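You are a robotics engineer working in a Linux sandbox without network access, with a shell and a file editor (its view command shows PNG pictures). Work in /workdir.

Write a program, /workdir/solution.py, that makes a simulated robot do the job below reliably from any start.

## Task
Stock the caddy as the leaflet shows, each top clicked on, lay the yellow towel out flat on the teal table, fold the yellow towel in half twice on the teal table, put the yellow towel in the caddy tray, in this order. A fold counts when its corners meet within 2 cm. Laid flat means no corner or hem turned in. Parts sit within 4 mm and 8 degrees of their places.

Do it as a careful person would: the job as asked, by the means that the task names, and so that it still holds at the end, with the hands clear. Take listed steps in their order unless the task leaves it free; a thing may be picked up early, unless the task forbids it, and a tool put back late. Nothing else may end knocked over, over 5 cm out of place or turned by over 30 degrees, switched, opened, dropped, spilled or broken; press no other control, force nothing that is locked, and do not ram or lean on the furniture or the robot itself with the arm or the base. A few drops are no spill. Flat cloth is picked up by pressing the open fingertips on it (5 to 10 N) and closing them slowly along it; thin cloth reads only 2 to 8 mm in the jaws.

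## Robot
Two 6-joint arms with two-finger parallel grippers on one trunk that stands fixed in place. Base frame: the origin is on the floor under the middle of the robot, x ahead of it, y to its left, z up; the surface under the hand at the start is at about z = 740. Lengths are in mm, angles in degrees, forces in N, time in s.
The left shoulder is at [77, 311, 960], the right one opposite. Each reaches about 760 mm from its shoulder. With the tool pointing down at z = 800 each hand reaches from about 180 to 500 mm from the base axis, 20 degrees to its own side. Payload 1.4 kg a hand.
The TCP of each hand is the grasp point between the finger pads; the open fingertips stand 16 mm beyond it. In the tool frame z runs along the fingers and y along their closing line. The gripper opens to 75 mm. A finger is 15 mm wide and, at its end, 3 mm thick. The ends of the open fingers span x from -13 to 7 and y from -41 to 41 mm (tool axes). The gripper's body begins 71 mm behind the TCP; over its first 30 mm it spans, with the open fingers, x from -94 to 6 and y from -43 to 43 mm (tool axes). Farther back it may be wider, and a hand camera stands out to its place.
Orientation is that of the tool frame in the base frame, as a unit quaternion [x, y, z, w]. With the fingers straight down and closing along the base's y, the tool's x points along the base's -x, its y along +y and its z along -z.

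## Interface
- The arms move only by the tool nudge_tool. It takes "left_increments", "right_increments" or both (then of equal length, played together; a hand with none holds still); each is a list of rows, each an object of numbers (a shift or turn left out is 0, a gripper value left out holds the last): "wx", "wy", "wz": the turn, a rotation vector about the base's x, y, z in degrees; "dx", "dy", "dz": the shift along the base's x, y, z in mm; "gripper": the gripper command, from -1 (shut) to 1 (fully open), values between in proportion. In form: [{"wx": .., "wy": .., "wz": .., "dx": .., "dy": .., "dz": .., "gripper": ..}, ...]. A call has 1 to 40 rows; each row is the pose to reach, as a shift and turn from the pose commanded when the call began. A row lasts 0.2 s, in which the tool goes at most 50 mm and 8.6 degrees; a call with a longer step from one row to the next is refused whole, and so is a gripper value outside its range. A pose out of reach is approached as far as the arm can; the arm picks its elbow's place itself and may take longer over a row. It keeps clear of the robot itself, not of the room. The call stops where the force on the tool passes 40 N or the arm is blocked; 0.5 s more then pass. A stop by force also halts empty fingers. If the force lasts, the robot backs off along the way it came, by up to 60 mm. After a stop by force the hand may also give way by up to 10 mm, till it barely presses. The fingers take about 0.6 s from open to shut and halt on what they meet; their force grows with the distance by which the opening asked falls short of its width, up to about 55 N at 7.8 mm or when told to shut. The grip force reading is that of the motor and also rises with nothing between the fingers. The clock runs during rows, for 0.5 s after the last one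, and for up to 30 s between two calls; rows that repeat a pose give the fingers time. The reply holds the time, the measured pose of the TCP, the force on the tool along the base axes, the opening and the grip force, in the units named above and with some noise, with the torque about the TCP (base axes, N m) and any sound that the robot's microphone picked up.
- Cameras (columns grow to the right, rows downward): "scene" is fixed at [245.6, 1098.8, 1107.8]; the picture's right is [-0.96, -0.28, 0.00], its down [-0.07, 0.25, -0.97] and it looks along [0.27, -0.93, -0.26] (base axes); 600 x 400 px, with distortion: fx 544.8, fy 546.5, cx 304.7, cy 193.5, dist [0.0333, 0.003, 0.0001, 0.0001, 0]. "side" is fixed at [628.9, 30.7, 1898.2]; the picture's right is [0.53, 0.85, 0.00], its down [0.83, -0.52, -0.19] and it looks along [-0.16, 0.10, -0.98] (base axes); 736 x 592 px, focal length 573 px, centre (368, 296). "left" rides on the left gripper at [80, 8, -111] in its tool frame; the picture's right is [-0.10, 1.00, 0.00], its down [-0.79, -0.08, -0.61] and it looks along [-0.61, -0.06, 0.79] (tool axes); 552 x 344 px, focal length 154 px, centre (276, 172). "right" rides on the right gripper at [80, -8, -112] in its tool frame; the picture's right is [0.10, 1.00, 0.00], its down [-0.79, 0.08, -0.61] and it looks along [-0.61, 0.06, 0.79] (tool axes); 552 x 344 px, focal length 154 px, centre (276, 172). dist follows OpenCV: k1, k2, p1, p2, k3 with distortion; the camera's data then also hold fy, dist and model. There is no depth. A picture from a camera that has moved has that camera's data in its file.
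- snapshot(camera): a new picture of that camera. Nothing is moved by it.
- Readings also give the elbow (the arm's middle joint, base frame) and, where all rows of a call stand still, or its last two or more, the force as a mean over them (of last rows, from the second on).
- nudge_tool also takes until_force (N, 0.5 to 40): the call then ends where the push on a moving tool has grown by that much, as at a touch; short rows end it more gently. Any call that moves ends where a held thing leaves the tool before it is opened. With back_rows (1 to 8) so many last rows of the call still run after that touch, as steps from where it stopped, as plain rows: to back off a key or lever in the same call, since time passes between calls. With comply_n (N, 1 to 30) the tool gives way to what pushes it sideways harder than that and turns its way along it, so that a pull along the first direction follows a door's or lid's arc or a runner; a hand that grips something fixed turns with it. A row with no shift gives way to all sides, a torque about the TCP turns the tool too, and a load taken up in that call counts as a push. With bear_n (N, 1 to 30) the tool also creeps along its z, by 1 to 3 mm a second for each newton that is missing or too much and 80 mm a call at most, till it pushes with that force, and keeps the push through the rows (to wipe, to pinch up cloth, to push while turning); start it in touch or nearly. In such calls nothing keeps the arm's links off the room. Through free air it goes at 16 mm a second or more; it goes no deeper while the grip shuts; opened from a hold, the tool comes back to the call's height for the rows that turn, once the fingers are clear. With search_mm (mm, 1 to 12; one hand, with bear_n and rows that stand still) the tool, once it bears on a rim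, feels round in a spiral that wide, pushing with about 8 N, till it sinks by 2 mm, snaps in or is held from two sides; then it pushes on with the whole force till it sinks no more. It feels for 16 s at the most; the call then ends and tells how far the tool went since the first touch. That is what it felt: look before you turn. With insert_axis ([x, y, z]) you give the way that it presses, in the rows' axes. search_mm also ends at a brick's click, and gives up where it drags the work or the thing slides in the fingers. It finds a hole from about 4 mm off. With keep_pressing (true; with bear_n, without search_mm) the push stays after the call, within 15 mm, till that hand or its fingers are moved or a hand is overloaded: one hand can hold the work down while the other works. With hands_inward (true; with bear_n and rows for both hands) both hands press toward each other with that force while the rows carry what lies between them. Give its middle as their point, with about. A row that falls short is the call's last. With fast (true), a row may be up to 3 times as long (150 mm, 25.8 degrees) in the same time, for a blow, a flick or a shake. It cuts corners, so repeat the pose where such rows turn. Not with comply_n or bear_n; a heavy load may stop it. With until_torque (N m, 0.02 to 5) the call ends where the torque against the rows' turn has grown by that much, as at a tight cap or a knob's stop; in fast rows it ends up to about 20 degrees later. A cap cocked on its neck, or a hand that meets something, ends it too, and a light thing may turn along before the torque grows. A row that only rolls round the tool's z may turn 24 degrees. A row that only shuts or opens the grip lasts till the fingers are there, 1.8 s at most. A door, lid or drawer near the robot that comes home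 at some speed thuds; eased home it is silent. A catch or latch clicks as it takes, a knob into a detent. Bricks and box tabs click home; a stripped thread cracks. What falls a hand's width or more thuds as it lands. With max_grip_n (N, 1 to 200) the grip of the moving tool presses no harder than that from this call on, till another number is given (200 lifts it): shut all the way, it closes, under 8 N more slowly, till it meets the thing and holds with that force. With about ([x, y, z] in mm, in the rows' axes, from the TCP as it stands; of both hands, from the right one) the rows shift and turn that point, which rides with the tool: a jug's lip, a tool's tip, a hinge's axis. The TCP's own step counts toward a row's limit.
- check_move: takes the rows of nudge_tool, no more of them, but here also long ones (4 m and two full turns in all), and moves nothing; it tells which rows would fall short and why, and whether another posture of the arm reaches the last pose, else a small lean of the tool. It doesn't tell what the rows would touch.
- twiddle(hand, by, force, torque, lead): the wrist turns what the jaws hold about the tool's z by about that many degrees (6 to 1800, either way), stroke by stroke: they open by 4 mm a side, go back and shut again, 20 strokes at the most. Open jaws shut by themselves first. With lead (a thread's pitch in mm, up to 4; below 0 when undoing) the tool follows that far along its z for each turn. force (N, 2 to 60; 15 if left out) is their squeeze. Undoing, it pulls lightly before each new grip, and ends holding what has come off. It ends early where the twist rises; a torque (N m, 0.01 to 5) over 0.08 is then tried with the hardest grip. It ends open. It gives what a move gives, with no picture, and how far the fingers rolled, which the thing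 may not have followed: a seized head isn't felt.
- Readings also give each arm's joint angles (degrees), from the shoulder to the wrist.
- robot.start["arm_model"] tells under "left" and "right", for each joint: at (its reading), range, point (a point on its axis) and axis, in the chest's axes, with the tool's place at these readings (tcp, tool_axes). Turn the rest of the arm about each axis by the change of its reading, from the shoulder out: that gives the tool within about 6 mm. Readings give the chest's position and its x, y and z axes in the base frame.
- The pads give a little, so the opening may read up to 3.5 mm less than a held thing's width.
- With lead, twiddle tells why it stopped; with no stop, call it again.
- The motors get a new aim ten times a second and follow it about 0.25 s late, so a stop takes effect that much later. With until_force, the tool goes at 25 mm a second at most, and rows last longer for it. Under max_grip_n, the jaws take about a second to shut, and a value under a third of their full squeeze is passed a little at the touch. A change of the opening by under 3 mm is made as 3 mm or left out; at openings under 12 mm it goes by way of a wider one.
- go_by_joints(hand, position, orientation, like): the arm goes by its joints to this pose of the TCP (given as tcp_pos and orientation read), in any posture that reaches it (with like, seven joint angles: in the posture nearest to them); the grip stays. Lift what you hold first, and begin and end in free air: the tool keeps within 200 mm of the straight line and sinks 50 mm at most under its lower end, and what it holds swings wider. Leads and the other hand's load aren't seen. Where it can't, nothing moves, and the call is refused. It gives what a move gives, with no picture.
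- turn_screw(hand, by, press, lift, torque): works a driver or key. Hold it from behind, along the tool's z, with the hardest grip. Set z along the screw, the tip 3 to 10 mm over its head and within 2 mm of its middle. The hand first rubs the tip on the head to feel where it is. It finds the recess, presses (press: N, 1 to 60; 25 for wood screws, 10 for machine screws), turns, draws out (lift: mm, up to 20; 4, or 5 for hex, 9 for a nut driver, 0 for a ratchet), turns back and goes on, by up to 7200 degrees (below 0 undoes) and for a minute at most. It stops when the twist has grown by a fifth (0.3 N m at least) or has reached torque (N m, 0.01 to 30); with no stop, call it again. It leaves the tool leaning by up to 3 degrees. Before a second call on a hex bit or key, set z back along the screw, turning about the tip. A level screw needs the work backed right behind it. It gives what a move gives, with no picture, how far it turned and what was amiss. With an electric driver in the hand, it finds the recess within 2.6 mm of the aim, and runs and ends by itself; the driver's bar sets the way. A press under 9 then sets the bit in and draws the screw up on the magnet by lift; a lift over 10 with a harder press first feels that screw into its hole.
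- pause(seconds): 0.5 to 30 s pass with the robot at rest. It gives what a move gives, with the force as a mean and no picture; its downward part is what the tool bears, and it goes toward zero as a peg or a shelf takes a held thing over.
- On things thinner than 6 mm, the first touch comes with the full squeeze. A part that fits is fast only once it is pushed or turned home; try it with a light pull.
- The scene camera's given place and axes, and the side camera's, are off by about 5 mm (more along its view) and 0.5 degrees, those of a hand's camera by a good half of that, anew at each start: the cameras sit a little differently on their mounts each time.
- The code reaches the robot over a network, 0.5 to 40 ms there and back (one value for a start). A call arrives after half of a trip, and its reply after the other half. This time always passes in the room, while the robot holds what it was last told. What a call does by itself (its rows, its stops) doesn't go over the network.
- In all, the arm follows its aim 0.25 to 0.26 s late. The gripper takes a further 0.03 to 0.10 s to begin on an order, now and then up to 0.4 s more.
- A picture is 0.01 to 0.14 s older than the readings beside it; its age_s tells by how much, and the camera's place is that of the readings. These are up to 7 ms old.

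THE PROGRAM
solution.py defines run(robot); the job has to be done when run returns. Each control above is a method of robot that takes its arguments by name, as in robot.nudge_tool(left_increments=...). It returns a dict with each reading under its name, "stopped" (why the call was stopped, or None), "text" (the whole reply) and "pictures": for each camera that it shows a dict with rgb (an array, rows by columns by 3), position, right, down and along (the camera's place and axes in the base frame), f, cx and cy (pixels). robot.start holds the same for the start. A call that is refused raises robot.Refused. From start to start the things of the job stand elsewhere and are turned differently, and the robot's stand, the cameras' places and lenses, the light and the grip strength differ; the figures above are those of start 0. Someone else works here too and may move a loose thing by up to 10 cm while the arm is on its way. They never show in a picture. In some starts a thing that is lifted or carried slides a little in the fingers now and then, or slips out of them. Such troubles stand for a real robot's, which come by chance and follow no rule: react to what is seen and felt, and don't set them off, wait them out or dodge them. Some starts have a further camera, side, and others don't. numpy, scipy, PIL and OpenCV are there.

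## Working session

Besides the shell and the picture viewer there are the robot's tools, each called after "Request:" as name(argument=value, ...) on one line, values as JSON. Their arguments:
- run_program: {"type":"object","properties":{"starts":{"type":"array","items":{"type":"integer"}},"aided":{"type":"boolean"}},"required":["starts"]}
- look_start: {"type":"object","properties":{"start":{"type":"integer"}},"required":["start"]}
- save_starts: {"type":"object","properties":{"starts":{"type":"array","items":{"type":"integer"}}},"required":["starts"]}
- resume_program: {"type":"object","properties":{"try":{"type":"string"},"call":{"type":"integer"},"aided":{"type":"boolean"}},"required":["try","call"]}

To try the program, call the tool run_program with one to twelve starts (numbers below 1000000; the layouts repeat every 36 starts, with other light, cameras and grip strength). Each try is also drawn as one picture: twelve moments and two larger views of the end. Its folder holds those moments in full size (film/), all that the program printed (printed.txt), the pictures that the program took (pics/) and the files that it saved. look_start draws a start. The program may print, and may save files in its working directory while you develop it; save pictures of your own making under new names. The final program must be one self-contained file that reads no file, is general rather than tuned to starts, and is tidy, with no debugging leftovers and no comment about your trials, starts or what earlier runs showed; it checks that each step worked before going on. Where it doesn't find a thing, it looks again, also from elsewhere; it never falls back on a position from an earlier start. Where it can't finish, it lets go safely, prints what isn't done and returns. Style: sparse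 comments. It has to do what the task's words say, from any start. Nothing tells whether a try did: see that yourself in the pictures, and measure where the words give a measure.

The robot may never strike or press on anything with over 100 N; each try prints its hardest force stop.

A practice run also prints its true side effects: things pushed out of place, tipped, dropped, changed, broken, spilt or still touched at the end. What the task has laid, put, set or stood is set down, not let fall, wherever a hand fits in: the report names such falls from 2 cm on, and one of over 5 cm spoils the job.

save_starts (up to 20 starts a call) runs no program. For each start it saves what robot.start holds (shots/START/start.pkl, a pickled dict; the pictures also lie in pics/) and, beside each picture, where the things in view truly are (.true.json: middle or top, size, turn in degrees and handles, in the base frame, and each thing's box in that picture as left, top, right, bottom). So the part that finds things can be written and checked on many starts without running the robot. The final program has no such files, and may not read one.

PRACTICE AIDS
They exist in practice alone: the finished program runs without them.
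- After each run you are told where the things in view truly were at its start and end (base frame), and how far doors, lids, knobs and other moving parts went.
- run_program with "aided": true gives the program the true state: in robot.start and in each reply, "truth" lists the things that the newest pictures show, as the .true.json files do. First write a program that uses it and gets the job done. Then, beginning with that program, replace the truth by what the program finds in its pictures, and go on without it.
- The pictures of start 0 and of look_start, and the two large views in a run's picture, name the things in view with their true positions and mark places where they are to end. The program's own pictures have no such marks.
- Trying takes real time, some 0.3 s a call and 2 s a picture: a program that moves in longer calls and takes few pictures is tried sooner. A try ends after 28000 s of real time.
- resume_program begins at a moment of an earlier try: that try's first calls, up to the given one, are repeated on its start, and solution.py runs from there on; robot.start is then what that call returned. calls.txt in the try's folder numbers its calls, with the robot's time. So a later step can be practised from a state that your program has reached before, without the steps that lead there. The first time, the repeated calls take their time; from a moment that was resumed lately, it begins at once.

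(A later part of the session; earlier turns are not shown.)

Request:
run_program(starts=[0,3,4,18,22,27], aided=true)

```text
start 0: the program ran to its end; ended at 316 s after 255 calls; force stops 1, the hardest at 41 N; side effects: none; picture: runs/008_start0/film.png
truly, at the start (base frame, mm): wax tin middle [382.0, 108.0, 760.0], turned 0.0 degrees; wax applicator middle [652.0, 172.0, 759.0], turned -18.0 degrees; polish bottle middle [520.0, 111.0, 789.0], turned -108.0 degrees; wax tin lid middle [603.0, -18.0, 746.0], turned 128.0 degrees; polish cap middle [366.0, -45.0, 750.0], turned -174.0 degrees; applicator grip middle [449.0, 77.0, 754.0], turned 172.0 degrees; yellow towel middle [484.0, -262.0, 760.0], its own corners [[474.0, -260.0, 742.0], [427.0, -414.0, 764.0], [571.0, -333.0, 761.0], [520.0, -117.0, 743.0]], 36% lying open; teal table top [591.0, 0.0, 740.0], turned -90.0 degrees; caddy tray top [420.0, 340.0, 748.0], turned -90.0 degrees; waxing caddy middle [420.0, 305.0, 755.0], turned -90.0 degrees
truly, at the end (base frame, mm): wax tin middle [361.0, 106.0, 765.0], turned 4.0 degrees; wax applicator middle [421.0, 192.0, 767.0], turned -73.0 degrees; polish bottle middle [491.0, 192.0, 797.0], turned -99.0 degrees; wax tin lid middle [344.0, 191.0, 773.0], turned 161.0 degrees; polish cap middle [491.0, 192.0, 842.0], turned -139.0 degrees; applicator grip middle [348.0, 193.0, 762.0], turned -57.0 degrees; yellow towel middle [484.0, -262.0, 760.0], its own corners [[474.0, -260.0, 742.0], [427.0, -414.0, 764.0], [571.0, -333.0, 761.0], [520.0, -117.0, 743.0]], 36% lying open; teal table top [591.0, 0.0, 740.0], turned -90.0 degrees; caddy tray top [420.0, 340.0, 748.0], turned -90.0 degrees; waxing caddy middle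 [420.0, 305.0, 755.0], turned -90.0 degrees

start 3: the program ran to its end; ended at 222 s after 193 calls; force stops 0; side effects: none; picture: runs/008_start3/film.png
truly, at the start (base frame, mm): wax tin middle [300.0, 143.0, 760.0], turned 19.0 degrees; wax applicator middle [495.0, 80.0, 759.0], turned -177.0 degrees; polish bottle middle [265.0, 5.0, 789.0], turned -171.0 degrees; wax tin lid middle [420.0, 87.0, 746.0], turned -86.0 degrees; polish cap middle [367.0, 1.0, 750.0], turned 164.0 degrees; applicator grip middle [199.0, 134.0, 754.0], turned 93.0 degrees; yellow towel middle [334.0, -258.0, 761.0], its own corners [[336.0, -256.0, 742.0], [286.0, -397.0, 743.0], [429.0, -332.0, 753.0], [367.0, -108.0, 743.0]], 35% lying open; teal table top [491.0, 50.0, 740.0], turned -90.0 degrees; caddy tray top [320.0, 390.0, 748.0], turned -90.0 degrees; waxing caddy middle [320.0, 355.0, 755.0], turned -90.0 degrees; leaflet middle [636.0, 372.0, 873.0], turned -93.0 degrees
truly, at the end (base frame, mm): wax tin middle [300.0, 143.0, 760.0], turned 19.0 degrees; wax applicator middle [319.0, 242.0, 767.0], turned -178.0 degrees; polish bottle middle [473.0, 239.0, 768.0], turned -82.0 degrees; wax tin lid middle [420.0, 87.0, 746.0], turned -86.0 degrees; polish cap middle [389.0, 240.0, 758.0], turned -160.0 degrees; applicator grip middle [199.0, 134.0, 754.0], turned 93.0 degrees; yellow towel middle [334.0, -258.0, 761.0], its own corners [[336.0, -256.0, 742.0], [286.0, -397.0, 743.0], [429.0, -332.0, 753.0], [367.0, -108.0, 743.0]], 35% lying open; teal table top [491.0, 50.0, 740.0], turned -90.0 degrees; caddy tray top [320.0, 390.0, 748.0], turned -90.0 degrees; waxing caddy middle [320.0, 355.0, 755.0], turned -90.0 degrees
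Not done: the grip is not in its place

start 4: the program ran to its end; ended at 300 s after 244 calls; force stops 1, the hardest at 40 N; side effects: none; picture: runs/008_start4/film.png
truly, at the start (base frame, mm): wax tin middle [393.0, -69.0, 760.0], turned 145.0 degrees; wax applicator middle [433.0, 62.0, 759.0], turned 13.0 degrees; polish bottle middle [515.0, 84.0, 789.0], turned -35.0 degrees; wax tin lid middle [542.0, -6.0, 746.0], turned -95.0 degrees; polish cap middle [662.0, -65.0, 750.0], turned 154.0 degrees; applicator grip middle [641.0, 38.0, 754.0], turned -167.0 degrees; yellow towel middle [506.0, -260.0, 758.0], its own corners [[504.0, -254.0, 743.0], [470.0, -413.0, 743.0], [637.0, -328.0, 743.0], [534.0, -105.0, 743.0]], 39% lying open; teal table top [641.0, 0.0, 740.0], turned -90.0 degrees; caddy tray top [470.0, 340.0, 748.0], turned -90.0 degrees; waxing caddy middle [470.0, 305.0, 755.0], turned -90.0 degrees
truly, at the end (base frame, mm): wax tin middle [397.0, 192.0, 768.0], turned 146.0 degrees; wax applicator middle [471.0, 192.0, 767.0], turned 16.0 degrees; polish bottle middle [542.0, 191.0, 797.0], turned -23.0 degrees; wax tin lid middle [397.0, 192.0, 784.0], turned -80.0 degrees; polish cap middle [542.0, 191.0, 842.0], turned -134.0 degrees; applicator grip middle [467.0, 196.0, 794.0], turned -160.0 degrees; yellow towel middle [506.0, -260.0, 758.0], its own corners [[504.0, -254.0, 743.0], [470.0, -413.0, 743.0], [637.0, -328.0, 743.0], [534.0, -105.0, 743.0]], 39% lying open; teal table top [641.0, 0.0, 740.0], turned -90.0 degrees; caddy tray top [470.0, 340.0, 748.0], turned -90.0 degrees; waxing caddy middle [470.0, 305.0, 755.0], turned -90.0 degrees; leaflet middle [753.0, 405.0, 873.0], turned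 -84.0 degrees

start 18: the program ran to its end; ended at 206 s after 173 calls; force stops 1, the hardest at 40 N; side effects: none; picture: runs/008_start18/film.png
truly, at the start (base frame, mm): wax tin middle [435.0, 205.0, 760.0], turned -82.0 degrees; wax applicator middle [298.0, 147.0, 759.0], turned 13.0 degrees; polish bottle middle [538.0, 116.0, 789.0], turned 142.0 degrees; wax tin lid middle [652.0, 163.0, 746.0], turned 30.0 degrees; polish cap middle [451.0, 68.0, 750.0], turned -2.0 degrees; applicator grip middle [426.0, 126.0, 754.0], turned 81.0 degrees; yellow towel middle [474.0, -172.0, 759.0], its own corners [[467.0, -170.0, 742.0], [414.0, -322.0, 743.0], [565.0, -242.0, 748.0], [512.0, -24.0, 743.0]], 39% lying open; teal table top [591.0, 100.0, 740.0], turned -90.0 degrees; caddy tray top [420.0, 440.0, 748.0], turned -90.0 degrees; waxing caddy middle [420.0, 405.0, 755.0], turned -90.0 degrees
truly, at the end (base frame, mm): wax tin middle [347.0, 292.0, 768.0], turned -100.0 degrees; wax applicator middle [421.0, 292.0, 767.0], turned 45.0 degrees; polish bottle middle [491.0, 292.0, 797.0], turned 162.0 degrees; wax tin lid middle [347.0, 292.0, 784.0], turned 42.0 degrees; polish cap middle [491.0, 292.0, 842.0], turned 29.0 degrees; applicator grip middle [415.0, 294.0, 794.0], turned 103.0 degrees; yellow towel middle [474.0, -172.0, 759.0], its own corners [[467.0, -170.0, 742.0], [414.0, -322.0, 743.0], [565.0, -242.0, 748.0], [512.0, -24.0, 743.0]], 39% lying open; teal table top [591.0, 100.0, 740.0], turned -90.0 degrees; caddy tray top [420.0, 440.0, 748.0], turned -90.0 degrees; waxing caddy middle [420.0, 405.0, 755.0], turned -90.0 degrees; leaflet middle [720.0, 500.0, 873.0], turned -87.0 degrees

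start 22: the program ran to its end; ended at 287 s after 217 calls; force stops 0; side effects: none; picture: runs/008_start22/film.png
truly, at the start (base frame, mm): wax tin middle [407.0, -58.0, 760.0], turned 60.0 degrees; wax applicator middle [583.0, -83.0, 759.0], turned -60.0 degrees; polish bottle middle [314.0, -51.0, 789.0], turned -20.0 degrees; wax tin lid middle [593.0, -193.0, 746.0], turned -128.0 degrees; polish cap middle [310.0, -177.0, 750.0], turned -24.0 degrees; applicator grip middle [337.0, -277.0, 754.0], turned -151.0 degrees; yellow towel middle [380.0, -392.0, 763.0], its own corners [[392.0, -392.0, 743.0], [316.0, -500.0, 750.0], [433.0, -476.0, 764.0], [470.0, -283.0, 743.0]], 28% lying open; teal table top [591.0, -150.0, 740.0], turned -90.0 degrees; caddy tray top [420.0, 190.0, 748.0], turned -90.0 degrees; waxing caddy middle [420.0, 155.0, 755.0], turned -90.0 degrees
truly, at the end (base frame, mm): wax tin middle [347.0, 43.0, 768.0], turned 60.0 degrees; wax applicator middle [420.0, 43.0, 767.0], turned -20.0 degrees; polish bottle middle [493.0, 42.0, 797.0], turned 4.0 degrees; wax tin lid middle [347.0, 43.0, 784.0], turned -68.0 degrees; polish cap middle [493.0, 42.0, 842.0], turned 7.0 degrees; applicator grip middle [420.0, 43.0, 790.0], turned -76.0 degrees; yellow towel middle [380.0, -392.0, 763.0], its own corners [[392.0, -392.0, 743.0], [316.0, -500.0, 750.0], [433.0, -476.0, 764.0], [470.0, -283.0, 743.0]], 28% lying open; teal table top [591.0, -150.0, 740.0], turned -90.0 degrees; caddy tray top [420.0, 190.0, 748.0], turned -90.0 degrees; waxing caddy middle [420.0, 155.0, 755.0], turned -90.0 degrees

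start 27: the program ran to its end; ended at 313 s after 274 calls; force stops 2, the hardest at 42 N; side effects: none; picture: runs/008_start27/film.png
truly, at the start (base frame, mm): wax tin middle [556.0, 148.0, 760.0], turned -15.0 degrees; wax applicator middle [419.0, -24.0, 759.0], turned -153.0 degrees; polish bottle middle [722.0, 80.0, 789.0], turned -124.0 degrees; wax tin lid middle [589.0, 34.0, 746.0], turned -99.0 degrees; polish cap middle [365.0, 111.0, 750.0], turned 121.0 degrees; applicator grip middle [450.0, 59.0, 754.0], turned -23.0 degrees; yellow towel middle [555.0, -204.0, 761.0], its own corners [[564.0, -210.0, 743.0], [430.0, -293.0, 753.0], [583.0, -288.0, 780.0], [653.0, -107.0, 743.0]], 31% lying open; teal table top [641.0, 50.0, 740.0], turned -90.0 degrees; caddy tray top [470.0, 390.0, 748.0], turned -90.0 degrees; waxing caddy middle [470.0, 355.0, 755.0], turned -90.0 degrees
truly, at the end (base frame, mm): wax tin middle [367.0, 257.0, 790.0], turned 33.0 degrees; wax applicator middle [464.0, 241.0, 767.0], turned -135.0 degrees; polish bottle middle [535.0, 240.0, 797.0], turned -126.0 degrees; wax tin lid middle [402.0, 238.0, 789.0], turned -108.0 degrees; polish cap middle [535.0, 240.0, 842.0], turned 144.0 degrees; applicator grip middle [385.0, 234.0, 762.0], turned 133.0 degrees; yellow towel middle [555.0, -204.0, 761.0], its own corners [[564.0, -210.0, 743.0], [430.0, -293.0, 753.0], [583.0, -288.0, 780.0], [653.0, -107.0, 743.0]], 31% lying open; teal table top [641.0, 50.0, 740.0], turned -90.0 degrees; caddy tray top [466.0, 389.0, 748.0], turned -91.0 degrees; waxing caddy middle [466.0, 354.0, 755.0], turned -91.0 degrees; leaflet middle [752.0, 381.0, 873.0], turned -82.0 degrees
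```

```bash
cd /workdir && cut -c1-200 runs/008_start3/notes.txt
```

```text
[21 27s 58r] survey caddy [316.9 355.8   0. ] off [-3.1  0.8  0. ] leaflet [535. 375.   0.] {'tin': array([297.3, 143.5]), 'cap': array([364.1,   1.5]), 'bottle': array([262.3,   4.9]), 'applicator': 
[21 27s 58r] direct bottle [0.0, 2.5, 5.0, 7.0]
[24 36s 69r] look bottle 0.55 [ 0.9 -1.3] true-est [-1.3  2.2  0. ] tilt 0
[26 38s 72r] look bottle 0.74 [-0.2  0.2] true-est [-0.2  0.5  0. ] tilt 0
[29 42s 77r] shut bottle 38.30 [-1.2  0.4 -2.1]
[30 42s 78r] held 0.53 [-2.8  0.3 51.4] true-est [-0.1  0.8  0. ] tilt 0
[33 46s 85r] caddy support 36 45
[33 46s 85r] follow 0.62 [ 0.2  0.  -1.8 -0.2] true-est [-2.5 -0.4  1.3] tilt 1
[33 46s 85r] off 2.59 [ -1.2   1.9 -33.5]
[35 47s 87r] caddy support 34 42
[35 47s 87r] follow 0.67 [ 0.   0.2 -1.4 -0.6] true-est [-1.2  0.   1.3] tilt 0
[35 47s 87r] off 1.94 [  1.7   1.2 -17.1]
[37 48s 90r] caddy support 36 42
[37 48s 90r] follow 0.53 [ 1.6 -0.   0.2 -6.2] true-est [-8.5  1.2 -1.1] tilt 0
[37 48s 90r] off 5.47 [  0.1   0.3 -16.4]
[39 49s 92r] caddy support 33 41
[39 49s 92r] follow 0.58 [ 0.  -0.1  0.1 -1.2] true-est [-4.5  1.5 -0.9] tilt 6
[39 49s 92r] off 3.25 [ -3.1  -0.  -16.7]
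[41 50s 94r] caddy support 32 42
[41 50s 94r] follow 0.65 [ 0.4 -0.1 -0.2 -0.9] true-est [-3.8  0.9 -0.4] tilt 6
[41 50s 94r] off 0.59 [ -0.7  -0.5 -15.5]
[42 52s 97r] peck [0. 0.] [ 0.6 -0.5 11.9] depth 12.70 [-0.9  0.3  2.4]
[46 57s 104r] peck [1.4 0.6] [ 2.7 -0.4 11. ] depth 12.70 [-2.1  0.4  2.5]
[49 60s 110r] peck [0.2 1.5] [ 3.7  0.1 11.1] depth 12.70 [-0.2  0.3  1.9]
[53 65s 117r] peck [-1.2  0.9] [ 1.9 -1.1 11.5] depth 12.70 [3.3 0.2 1.9]
[56 69s 122r] peck [-1.4 -0.6] [ 4.7 -0.8 11.2] depth 12.70 [ 1.  -0.1  1.6]
[60 74s 129r] peck [-0.2 -1.5] [ 2.4 -1.8 11.6] depth 12.70 [1.9 1.1 2.4]
[64 78s 138r] peck [ 1.2 -0.9] [ 2.3 -0.2 11.1] depth 12.70 [-0.7 -0.7  2.7]
[68 83s 145r] peck [2.1 2.1] [ 3.2 -0.2 11. ] depth 12.70 [-2.2 -1.3  3.7]
[72 88s 154r] peck [-0.8  2.9] [ 2.1  0.5 12.2] depth 12.70 [1.  0.  3.7]
[76 92s 162r] peck [-2.9  0.8] [ 1.6  0.8 12. ] depth 12.70 [ 3.  -0.6  1. ]
[80 97s 169r] peck [-2.1 -2.1] [ 0.9 -0.3 12. ] depth 12.70 [ 2.8 -0.1  4.2]
[84 101s 178r] peck [ 0.8 -2.9] [ 1.2 -0.7 11.9] depth 12.70 [ 0.9 -0.7  3.5]
[88 106s 186r] peck [ 2.9 -0.8] [ 0.7  0.3 11. ] depth 12.70 [ 2.  -0.1  4.4]
[90 108s 190r] push 4 [ 2.4 -0.9 10.9] [ 7.4 -0.6  9.3] [-0.2 -0.4 -0.2] 38.30 []
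[91 110s 192r] push 8 [ 1.6 -0.4 10.5] [ 2.3 -0.2 13.5] [-0.4 -0.8 -0.1] 38.30 []
[94 114s 200r] placed bottle [-1.   0.4 11.2] true-est [ 80.8  -3.1 -33. ] tilt 114
[94 114s 200r] direct cap [0.0, 2.5, 5.0, 7.0]
[96 117s 204r] look cap 0.95 [-0.1 -0.2] true-est [-0.6  0.8  0. ] tilt 0
[98 118s 207r] look cap 0.94 [ 0. -0.] true-est [-0.7  0.7  0. ] tilt 0
[100 121s 211r] shut cap 21.60 [-0.2  1.3 -1.9]
[101 121s 212r] held 0.87 [-1.8  0.1 17.1] true-est [-0.5  0.9  0. ] tilt 0
[104 126s 221r] caddy support 47 54
[104 126s 221r] follow 0.73 [-0.7 -0.   2.6  0.9] true-est [ 0.5 -0.7 -2.4] tilt 0
[104 126s 221r] off 2.41 [ -2.5  -0.4 -36.1]
[106 127s 225r] caddy support 47 53
[106 127s 225r] follow 0.82 [ 0.5 -0.  -1.9 -0.6] true-est [-0.1  0.3 -0.5] tilt 1
[106 127s 225r] off 0.73 [ -0.2  -0.6 -21.1]
[107 129s 228r] peck [0. 0.] [-1.5 -0.2  5.8] depth 15.00 [0.  0.1 0.2]
[108 130s 232r] push 4 [-0.1  0.  -5.8] [-0.5 -0.7  0.5] [-0.2 -0.1 -0. ] 21.60 []
[109 132s 235r] push 8 [ -1.2   0.2 -14.4] [-0.9  0.1  0.2] [-0.1  0.5  0.1] 21.60 []
[110 133s 238r] push 12 [ -2.7  -0.2 -23.2] [-1.5  0.  -0.5] [0.  1.2 0.1] 21.60 []
[111 134s 241r] push 16 [ -2.8  -0.1 -31.4] [ 2.2 -1.1 -0.6] [-0.1  1.4  0.1] 21.60 []
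[112 136s 244r] push 20 [ -2.7  -0.8 -36.8] [-1.2  0.5  0.2] [-0.1  1.6  0.1] 21.60 []
[113 137s 246r] push 24 [ -5.7  -0.8 -44.4] [-4.5  0.8  1.3] [-0.   2.1  0. ] 21.60 []
[114 138s 249r] push 28 [ -6.9  -0.6 -52.2] [-0.3  0.3 -0.2] [-0.   2.1  0. ] 21.60 []
[115 140s 251r] push 32 [ -8.5  -0.3 -60.4] [-0.5 -0.2  0.8] [0.1 2.6 0. ] 21.60 []
[118 144s 259r] placed cap [ -1.   -0.9 -59.9] true-est [ -3.1  -2.2 -86.3] tilt 0
[118 144s 259r] direct applicator [inf, np.float64(54.9), np.float64(53.2), np.float64(51.4)]
[120 147s 265r] look applicator 0.96 [0.  0.1] true-est [-1.2  0.2  0. ] tilt 0
[122 149s 268r] look applicator 0.78 [-0.1 -0.2] true-est [-1.1  0.5  0. ] tilt 0
[125 153s 274r] shut applicator 46.40 [-0.6 -0.9 -2.1]
[126 153s 275r] held 0.65 [ 9.5 -0.2 30.3] true-est [-1.1  1.1  0. ] tilt 0
[129 158s 287r] caddy support 32 45
[129 158s 287r] follow 0.96 [ 1.   0.  -1.4  0.2] true-est [-2.2  1.6  1. ] tilt 1
[129 158s 287r] off 5.64 [ -4.8   2.2 -33.3]
[131 159s 292r] caddy support 34 46
[131 159s 292r] follow 0.94 [-2.6  0.1 -1.1 -1.1] true-est [-0.   0.6  1.3] tilt 0
[131 159s 292r] off 4.36 [  4.5  -1.9 -15.7]
[133 160s 295r] caddy support 34 46
[133 160s 295r] follow 0.98 [-2.8 -0.2  0.7 -0.8] true-est [ 3.  -0.6  0.5] tilt 1
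[133 160s 295r] off 4.84 [  4.4  -2.8 -16.5]
[135 162s 299r] caddy support 32 44
[135 162s 299r] follow 0.80 [ 3.4  0.1 -0.6 -0.9] true-est [-0.5  1.   0.6] tilt 2
[135 162s 299r] off 5.75 [ -4.7   1.8 -18.3]
[137 163s 302r] caddy support 34 45
[137 163s 302r] follow 0.71 [-0.3 -0.1 -0.2  0.6] true-est [0.4 0.6 0.2] tilt 3
[137 163s 302r] off 1.23 [  0.8   0.7 -17. ]
[139 164s 305r] caddy support 34 45
[139 164s 305r] follow 0.71 [-0.9  0.1  0.1  1.2] true-est [ 0.9 -0.5 -0. ] tilt 3
[139 164s 305r] off 0.67 [  0.5   0.3 -17. ]
[140 166s 309r] peck [0. 0.] [-1.4  0.7 10.4] depth 12.70 [-0.6 -0.9  6.6]
[144 170s 317r] peck [1.4 0.6] [-1.7 -0.8  9.4] depth 12.70 [ 0.1 -0.8  1.6]
[147 174s 323r] peck [0.2 1.5] [-1.5  0.7 10.5] depth 12.70 [-1.2 -0.3  4.9]
[150 178s 329r] peck [-1.2  0.9] [ 0.4  1.2 11. ] depth 12.70 [-0.1 -0.1  2.4]
[154 182s 337r] peck [-1.4 -0.6] [-1.7 -0.9 11.2] depth 12.70 [-0.5 -0.1  3.9]
[158 187s 345r] peck [-0.2 -1.5] [-0.2  0.5  9.2] depth 12.70 [1.  0.6 1.4]
[159 188s 347r] push 4 [ 0.3  0.5 -1.8] [ 1.5 -1.5  1.2] [ 0.3 -0.3  0.1] 46.40 []
[160 190s 350r] push 8 [-0.5  1.1 -3.3] [ 1.4 -1.2  2.9] [0.5 0.1 0. ] 46.40 []
[163 194s 355r] placed applicator [-0.7 -0.9 -3. ] true-est [-1.1 -0.  -4. ] tilt 0
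[163 194s 355r] direct grip [np.float64(24.8), np.float64(19.3), 5.0, 7.0]
[165 196s 358r] look grip 0.22 [-0.   0.1] true-est [0.1 1.2 0. ] tilt 0
[167 198s 361r] direct grip [np.float64(24.8), np.float64(19.3), 5.0, 7.0]
[169 200s 364r] look grip 0.44 [-0.5 -0.1] true-est [0.2 0.4 0. ] tilt 0
[171 202s 367r] direct grip [np.float64(24.8), np.float64(19.3), 5.0, 7.0]
[173 204s 370r] look grip 0.26 [-0.5  0.2] true-est [ 0.5 -0.2  0. ] tilt 0
[175 206s 373r] direct grip [np.float64(24.8), np.float64(19.3), 5.0, 7.0]
[177 208s 375r] look grip 0.44 [-0.4  0. ] true-est [0.6 0.1 0. ] tilt 0
[179 209s 378r] direct grip [np.float64(24.8), np.float64(19.3), 5.0, 7.0]
[181 212s 381r] look grip 0.24 [-0.1 -0.4] true-est [0.1 0.5 0. ] tilt 0
[183 214s 384r] direct grip [np.float64(24.8), np.float64(19.3), 5.0, 7.0]
[185 215s 388r] look grip 0.50 [-0.3 -0.3] true-est [0.2 0.2 0. ] tilt 0
[185 215s 388r] direct grip [np.float64(24.8), np.float64(19.3), 5.0, 7.0]
[187 217s 390r] look grip 0.22 [ 0.4 -1. ] true-est [-0.   1.1  0. ] tilt 0
[189 218s 393r] direct grip [np.float64(24.8), np.float64(19.3), 5.0, 7.0]
[191 220s 395r] look grip 0.42 [-0.6 -0.1] true-est [0.2 0.2 0. ] tilt 0
```

```bash
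cd /workdir; ls; wc -l src/*.py; cat src/a_base.py
```

```text
__pycache__
build.py
calib.pkl
common.py
dev.py
kin.py
layout.txt
off.py
pics
runs
sheet.py
shots
solution.py
src
start0
t1.py
t10.py
t11.py
t12.py
t13.py
t14.py
t15.py
t16.py
t17.py
t18.py
t2.py
t3.py
t4.py
t5.py
t6.py
t7.py
t8.py
t9.py
tail_survey.py
v
vis0.py
  161 src/a_base.py
  203 src/b_view.py
  278 src/c_scene.py
  196 src/d_parts.py
  182 src/e_motion.py
  156 src/f_look.py
  255 src/g_stock.py
    9 src/y_main.py
   72 src/z_dev.py
 1512 total
"""Stock the caddy, lay the towel flat, fold it twice and put it in the tray.

The hand cameras first calibrate both arms against the caddy and the table. All places are
in that calibrated frame (mm), with the table's top at z = TABLE.
"""
import cv2
import numpy as np

TABLE = 740.0
TIP = 16.0
OPEN = 75.0
UP = np.array([0.0, 0.0, 1.0])
DOWN = np.diag([-1.0, 1.0, -1.0])
norm = np.linalg.norm


class Failure(Exception):
    pass


def turn(vector):
    return cv2.Rodrigues(np.asarray(vector, float))[0]


def turn_of(rotation):
    return cv2.Rodrigues(np.ascontiguousarray(rotation))[0].ravel()


def unit(vector):
    return vector / (norm(vector, axis=-1, keepdims=True) + 1e-12)


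def heading(degrees):
    return np.array([np.cos(np.radians(degrees)), np.sin(np.radians(degrees))])


def bearing(vector):
    return float(np.degrees(np.arctan2(vector[1], vector[0])))


def wrap(degrees, period=360.0):
    return (degrees + period / 2) % period - period / 2


def at_height(xy, height):
    return np.array([xy[0], xy[1], TABLE + height])


def attitude(yaw, tilt=0.0, lean=0.0):
    """The tool with its back toward yaw, its fingers swung that way by tilt and leftward by lean."""
    yaw, tilt, lean = np.radians([yaw, tilt, lean])
    return turn([0, 0, yaw]) @ turn([0, -tilt, 0]) @ turn([lean, 0, 0]) @ DOWN


def rings(profile, count=40):
    angles = np.linspace(0, 2 * np.pi, count, endpoint=False)
    return np.vstack([np.c_[r * np.cos(angles), r * np.sin(angles), np.full(count, z)] for r, z in profile])


def line(a, b, count, margin=0.0):
    return np.asarray(a, float) + np.linspace(margin, 1 - margin, count)[:, None] * np.subtract(b, a)


class Model:
    """An arm's kinematics, with the errors of its joint readings, its camera mount and its base."""

    JOINTS = [0, 1, 3, 4, 5, 6]
    # Joint offsets, mount shift, mount turn, base shift, base tilt, sag of four joints per N m.
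    MEAN = np.r_[np.zeros(16), np.radians([-0.9, 0.04, 0.0, 0.35, 0.6])]
    SPREAD = np.r_[np.radians([0.5, 0.7, 0.7, 3, 3, 3]), 3.5, 3, 3.5, np.radians([0.35] * 3), 12, 4, 4,
                   np.radians([0.25, 0.4, 0.04, 0.04, 0.3, 0.4])]
    PLAY = np.radians([0.1, 0.05, 0.05, 0.07, 0.07, 0.07])
    MASSES = np.array([1.4, 1.0, 0.4, 0.4, 0.9])
    STIFFNESS = np.array([78.0, 78.0, 78.0, 11.0, 10.0, 10.0])

    def __init__(self, start, side):
        told, chest = start["arm_model"][side], np.array(start["chest position"]).round()
        self.zero = np.radians(told["at"])[self.JOINTS]
        self.limits = np.radians(told["range"])[self.JOINTS] + np.radians([2, -2])
        self.points = np.array(told["point"])[self.JOINTS] + chest
        self.axes = unit(np.array(told["axis"])[self.JOINTS])
        self.tcp = np.array(told["tcp"]) + chest
        self.frame = turn(turn_of(np.array(told["tool_axes"]).T))
        self.base = self.points[0]
        picture = start["pictures"][side]
        p, R = self.chain(np.radians(start[side + "_joint angles"])[self.JOINTS])[:2]
        self.mount = (picture["position"] - p) @ R
        self.mount_axes = R.T @ turn(turn_of(np.column_stack([picture[k] for k in ("right", "down", "along")])))
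        self.errors = self.MEAN.copy()
        self.fingers = None

    def chain(self, q):
        R, t, points, axes = np.eye(3), np.zeros(3), [], []
        for point, axis, angle in zip(self.points, self.axes, q - self.zero):
            points.append(R @ point + t)
            axes.append(R @ axis)
            step = turn(axis * angle)
            t, R = t + R @ (point - step @ point), R @ step
        return R @ self.tcp + t, R @ self.frame, np.array(points), np.array(axes)

    def load(self, q):
        p, R, points, axes = self.chain(q)
        centres = np.vstack([(points[1:4] + points[2:5]) / 2, points[5], p + R @ [-35, 0, -100]])
        arms = [self.MASSES[j - 1:] @ (centres[j - 1:] - points[j]) for j in range(1, 5)]
        return 9.81e-3 * (np.cross(arms, -UP) * axes[1:5]).sum(1)

    def offsets(self, q):
        return self.errors[:6] + np.r_[0, self.errors[17:] * self.load(q), 0]

    def tool(self, q):
        p, R = self.chain(q + self.offsets(q))[:2]
        tilt = turn([*self.errors[15:17], 0])
        return self.base + self.errors[12:15] + tilt @ (p - self.base), tilt @ R

    def eye(self):
        """The camera's place and axes in the tool frame."""
        return self.mount + self.errors[6:9], turn(self.errors[9:12]) @ self.mount_axes

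    def camera(self, q):
        """The camera's pose, and how its shift and turn follow from the errors."""
        (p, R), (shift, axes) = self.tool(q), self.eye()
        place = p + R @ shift
        read, frame, points, spins = self.chain(q + self.errors[:6])
        joints = np.r_[np.cross(spins, read + frame @ shift - points).T, spins.T]
        slope = np.zeros((6, len(self.errors)))
        slope[:, :6], slope[:, 17:] = joints, joints[:, 1:5] * self.load(q)
        slope[:3, 6:9], slope[3:, 9:12], slope[:3, 12:15] = R, R, np.eye(3)
        slope[:, 15:17] = np.r_[np.cross(np.eye(3)[:2], place - self.base).T, np.eye(3)[:, :2]]
        return place, R @ axes, slope

    def joints(self, p, R):
        """The joint readings that bring the tool to this pose, and by how much they miss it."""
        tilt = turn([*self.errors[15:17], 0])
        p, R = self.base + tilt.T @ (p - self.base - self.errors[12:15]), tilt.T @ R
        radial = bearing(p - self.base)
        swing = np.degrees(np.arctan2(R[:2, 2] @ heading(radial), -R[2, 2]))
        way = self.axes[0, 2]
        q = np.radians([way * radial, 50, 90, 50 - swing, 90, way * wrap(radial + 90 - bearing(R[:, 1]))])
        low, high = self.limits.T + self.errors[:6]
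        for _ in range(40):
            q = np.clip(q, low, high)
            got, frame, points, axes = self.chain(q)
            miss = np.r_[p - got, 200 * turn_of(R @ frame.T)]
            if norm(miss) < 0.05:
                break
            J = np.r_[np.cross(axes, got - points).T, 200 * axes.T]
            step = np.linalg.solve(J.T @ J + 25 * np.eye(6), J.T @ miss)
            q = q + step * min(1, 0.4 / (np.abs(step).max() + 1e-9))
        return q - self.offsets(q - self.errors[:6]), norm(miss)

    def reaches(self, p, R, spare=6.0):
        outward = np.r_[heading(bearing(p - self.base)), 0]
        return self.joints(p + spare * outward, R)[1] < 0.5

    def command(self, p, R, force=None):
        """The pose to ask for, so that the soft joints rest at (p, R) and push with that force."""
        q = self.joints(p, R)[0]
        if force is not None:
            got, _, points, axes = self.chain(q)
            q = q + 1e-3 * np.cross(axes, got - points) @ force / self.STIFFNESS
        return self.chain(q)[:2]
```

```bash
cd /workdir; cat src/e_motion.py; cat src/z_dev.py; cat src/y_main.py
```

```text
def hand_points(opening):
    """Points on the fingers, the gripper's body, the wrist and the camera, in the tool frame."""
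    points = []
    for z, front, thick in ((16, -8, 3), (7, -15, 5), (-4, -22, 7), (-14, -31, 10), (-24, -40, 14), (-39, -62, 20),
                            (-50, -92, 25), (-66, -92, 25)):
        points += [(x, side * (opening / 2 + y), z) for x in np.linspace(front, 5, 2 + (5 - front) // 14)
                   for y in (0, thick) for side in (-1, 1)]
    points += [(x, y, z) for x in np.linspace(-94, 6, 7) for y in np.linspace(-45, 45, 6) for z in (-66, -90)]
    points += [(x, y, z) for x in (40, 72, 88, 104) for y in (-20, 0, 20) for z in (-102, -118, -134)]
    return np.vstack([points, rings([(32, -115), (32, -140), (32, -165)], 10) - [44, 0, 0],
                      rings([(50, -180), (50, -220)], 12) - [65, 0, 0]])


def clearance(poses, opening, obstacles, held=None):
    points = hand_points(opening)
    if held:
        points = np.vstack([points, held.kind.clouds[0][::3] @ held.axes.T + held.origin])
    points = np.array([p + points @ R.T for p, R in poses])
    wrist = points[:, (hand_points(opening)[:, 2] < -30).nonzero()[0], 2].min() - TABLE
    return min([wrist] + [obstacle.gap(points).min() for obstacle in obstacles])


class Step:
    """A pose to go to, the opening to have there and the force to push with; pace is in mm a row."""

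    def __init__(self, p, R, opening=None, force=None, pace=45.0, rows=1):
        self.p, self.R, self.opening = np.array(p, float), R, opening
        self.force, self.pace, self.rows = force, pace, rows


class Arm:
    def __init__(self, rig, side):
        self.rig, self.side = rig, side
        self.sign = 1 if side == "left" else -1
        self.model = Model(rig.robot.start, side)
        self.aim = self.model.chain(self.q)[:2]
        self.asked, self.held = OPEN, None

    @property
    def q(self):
        return np.radians(self.rig.readings[self.side + "_joint angles"])[Model.JOINTS]

    @property
    def width(self):
        return self.rig.readings[self.side + "_grip_width"]

    @property
    def force(self):
        return np.array(self.rig.readings[self.side + "_contact_force"])

    def pose(self):
        return self.model.tool(self.q)

    def radial(self, xy):
        return bearing(np.asarray(xy)[:2] - self.model.base[:2])

    def trust_readings(self):
        """Counts the next move from where the hand is, so that it makes up for the joints' lag."""
        self.aim = self.model.chain(self.q)[:2]

    def move(self, *steps, **options):
        return self.rig.move({self: steps}, **options)

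    def arc(self, start, end, count=None):
        """Poses from one to another, swinging round the arm's base."""
        base, polar = self.model.base[:2], []
        for p, R in (start, end):
            angle = self.radial(p)
            polar.append((np.array([norm(p[:2] - base), angle, p[2]]), turn(-np.radians(angle) * UP) @ R))
        (a, first), (b, last) = polar
        rolls = [np.radians(wrap(bearing(R[:, 1]) - 90)) for R in (first, last)]
        first, last = turn(-rolls[0] * UP) @ first, turn(-rolls[1] * UP) @ last
        count = count or int(np.ceil(max(norm(end[0] - start[0]) / 85, abs(rolls[1] - rolls[0]) / 0.25, 1)))
        poses = []
        for t in np.linspace(0, 1, count + 1)[1:]:
            radius, angle, z = a + t * (b - a)
            yaw = np.radians(angle) + rolls[0] + t * (rolls[1] - rolls[0])
            poses.append((np.r_[base + radius * heading(angle), z],
                          turn(yaw * UP) @ turn(t * turn_of(last @ first.T)) @ first))
        return poses

    def within_reach(self, p, R, pull=0.0):
        inward = -np.r_[heading(self.radial(p)), 0]
        pull = min(pull, max(norm((p - self.model.base)[:2]) - 260, 0))
        for shift in (0, 15, 30, 50, 75, 100, 140, -20, -40):
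            if self.model.reaches(p + (pull + shift) * inward, R):
                return p + (pull + shift) * inward
        return None

    def route(self, p, R, obstacles, opening=None):
        """Steps up, over and down to a pose, as low as the obstacles allow."""
        start, options = self.pose(), []
        width = self.width if self.held else max(self.width, opening or 0)
        for pull, rise in [(pull, rise) for pull in (0, 70, 140) for rise in (0, 20, 40, 65, 95, 130)]:
            height = max(start[0][2], p[2]) + rise
            ends = [(self.within_reach(np.r_[at[:2], height], frame, pull), frame) for at, frame in (start, (p, R))]
            if any(end[0] is None for end in ends):
                continue
            poses = [ends[0], *self.arc(*ends), (p, R)]
            dense = [ends[0], *self.arc(*ends, 4 * len(poses)), *((at, R) for at in line(ends[1][0], p, 5)[1:3])]
            room = min(clearance(dense, width, obstacles, self.held), 14)
            options.append((room - 0.01 * len(options), poses))
            if room == 14:
                break
        room, poses = max(options, key=lambda option: option[0], default=(-1, None))
        note("route room", room, len(options)) if room < 13 else None  #dev
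        if room < 0:
            raise Failure("no free way for the %s hand" % self.side)
        if norm(poses[0][0] - start[0]) < 1:
            poses = poses[1:]
        if len(poses) > 1 and norm(poses[-2][0] - p) < 1:
            poses = poses[:-1]
        pace = 35 if self.held else 45
        return [Step(*pose, None if k == 0 and len(poses) > 1 else opening, pace=pace) for k, pose in enumerate(poses)]

    def settle(self, p, R, within=1.0, tries=2):
        for _ in range(tries):
            at, frame = self.pose()
            if norm(at - p) < within and norm(turn_of(R @ frame.T)) < 0.01:
                break
            self.trust_readings()
            self.move(Step(p, R))

    def snap(self):
        picture = self.rig.call("snapshot", camera=self.side)["pictures"][self.side]
        return View(self.model, self.q, self.width, picture)


class Rig:
    def __init__(self, robot):
        self.robot, self.readings, self.heard = robot, dict(robot.start), ""
        self.left, self.right = self.arms = [Arm(self, "left"), Arm(self, "right")]

    def call(self, name, **arguments):
        reply = getattr(self.robot, name)(**arguments)
        self.readings.update(reply)
        self.heard += reply.get("text", "")
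        return reply

    def move(self, plans, rest=1, **options):
        """Plays the arms' steps side by side. Returns why it stopped short, or None."""
        tracks = {arm: [(*arm.aim, arm.asked)] for arm in plans}
        for steps in zip(*plans.values()):
            goals = {arm: arm.model.command(step.p, step.R, step.force) for arm, step in zip(plans, steps)}
            legs = [(goals[arm][0] - tracks[arm][-1][0], turn_of(goals[arm][1] @ tracks[arm][-1][1].T))
                    for arm in plans]
            count = int(np.ceil(max(max(norm(shift) / step.pace, np.degrees(norm(swing)) / 8, step.rows)
                                    for step, (shift, swing) in zip(steps, legs))))
            for arm, step, (shift, swing) in zip(plans, steps, legs):
                p, R, opening = tracks[arm][-1]
                change = 0 if step.opening is None else step.opening - opening
                tracks[arm] += [(p + t * shift, turn(t * swing) @ R, opening + t * change)
                                for t in np.linspace(0, 1, count + 1)[1:]]
        tracks = {arm: track[1:] + track[-1:] * rest for arm, track in tracks.items()}
        for first in range(0, max(map(len, tracks.values())), 40):
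            chunks = {arm: track[first:first + 40] for arm, track in tracks.items()}
            rows = {arm.side + "_increments": [self.row(arm, *item) for item in chunk] for arm, chunk in chunks.items()}
            stopped = self.call("nudge_tool", **rows, **options)["stopped"]
            for arm, chunk in chunks.items():
                arm.aim, arm.asked = chunk[-1][:2], chunk[-1][2]
            if stopped:
                note("stopped:", stopped)  #dev
                for arm in plans:
                    arm.trust_readings()
                return stopped
        return None

    @staticmethod
    def row(arm, p, R, opening):
        values = [*(p - arm.aim[0]), *np.degrees(turn_of(R @ arm.aim[1].T)), np.clip(2 * opening / OPEN - 1, -1, 1)]
        return dict(zip(("dx", "dy", "dz", "wx", "wy", "wz", "gripper"), map(float, values)))

    def swing(self, goals, opening=None):
        """Takes hands that are clear of the table's things to their poses."""
        starts = {arm: arm.pose() for arm in goals}
        count = max(len(arm.arc(starts[arm], goal)) for arm, goal in goals.items())
        for arm in goals:
            arm.trust_readings()
        return self.move({arm: [Step(p, R, opening) for p, R in arm.arc(starts[arm], goal, count)]
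                          for arm, goal in goals.items()})


import os, pickle, time, traceback
DEV = {'t0': time.time(), 'log': None, 'n': 0, 'time': 0}
cv2.setNumThreads(1)
np.set_printoptions(precision=1, suppress=True, linewidth=200)


def note(*words):
    text = ' '.join('%.2f' % w if isinstance(w, (float, np.floating)) else str(w) for w in words)
    print('[%d %.0fs %.0fr]' % (DEV['n'], DEV['time'], time.time() - DEV['t0']), text, file=DEV['log'], flush=True)


def keep(name, rgb):
    if DEV['log'] or DEV.get('dir'):
        cv2.imwrite(os.path.join(DEV.get('dir', '.'), '%04d_%s.png' % (DEV['n'], name)), np.clip(rgb, 0, 255).astype(np.uint8)[..., ::-1])


class Recorder:
    def __init__(self, robot):
        self.robot, self.start, self.Refused = robot, robot.start, robot.Refused
        self.file = open('calls.pkl', 'wb'); DEV['log'] = open('notes.txt', 'w'); self.put('start', {}, robot.start)

    def put(self, name, args, reply):
        r = dict(reply)
        if 'truth' in r: DEV['truth'] = {t['name']: t for t in r['truth']}
        DEV['time'] = r.get('time', DEV['time'])
        r['pictures'] = {k: dict(p, rgb=cv2.imencode('.png', p['rgb'])[1]) for k, p in r.get('pictures', {}).items()}
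        pickle.dump((name, args, r), self.file); self.file.flush()

    def __getattr__(self, name):
        def call(**args):
            DEV['n'] += 1
            try: reply = getattr(self.robot, name)(**args)
            except self.Refused as e:
                self.put(name, args, {'refused': str(e)}); note('REFUSED', e); raise
            self.put(name, args, reply)
            return reply
        return call


_run = globals().get('run')


def run(robot):
    robot = Recorder(robot)
    try: globals().get('trial', _run)(robot)
    except Exception:
        note(traceback.format_exc()); print(traceback.format_exc()[-300:])


NAMES = {'tin': 'wax tin', 'applicator': 'wax applicator', 'bottle': 'polish bottle', 'lid': 'wax tin lid', 'cap': 'polish cap', 'grip': 'applicator grip'}


def _offset(self):
    t = DEV.get('truth', {}).get('waxing caddy')
    if t and self.scene.caddy: DEV['off'] = np.r_[self.scene.caddy.xy - t['centre'][:2], 0]
    return DEV.get('off', np.zeros(3))


def _truth(self, name, foot, view=None, held=False):
    t = DEV.get('truth', {}).get(NAMES[name])
    if not t: return ''
    return 'true-est %s tilt %s' % (np.r_[t['centre'][:2], t['centre'][2] - t['size'][2] / 2] + _offset(self) - foot, t.get('tilt'))


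def _report(self, tag):
    s = self.scene
    note(tag, 'caddy', s.caddy.pose, 'off', _offset(self), 'leaflet', s.leaflet and s.leaflet.pose, {k: p.xy for k, p in s.parts.items()})


Cell.truth, Cell.report = _truth, _report


def run(robot):
    cell = Cell(robot)
    try:
        cell.survey()
        Stocker(cell).run()
    except Failure as failure:
        print("Not done:", failure)
```

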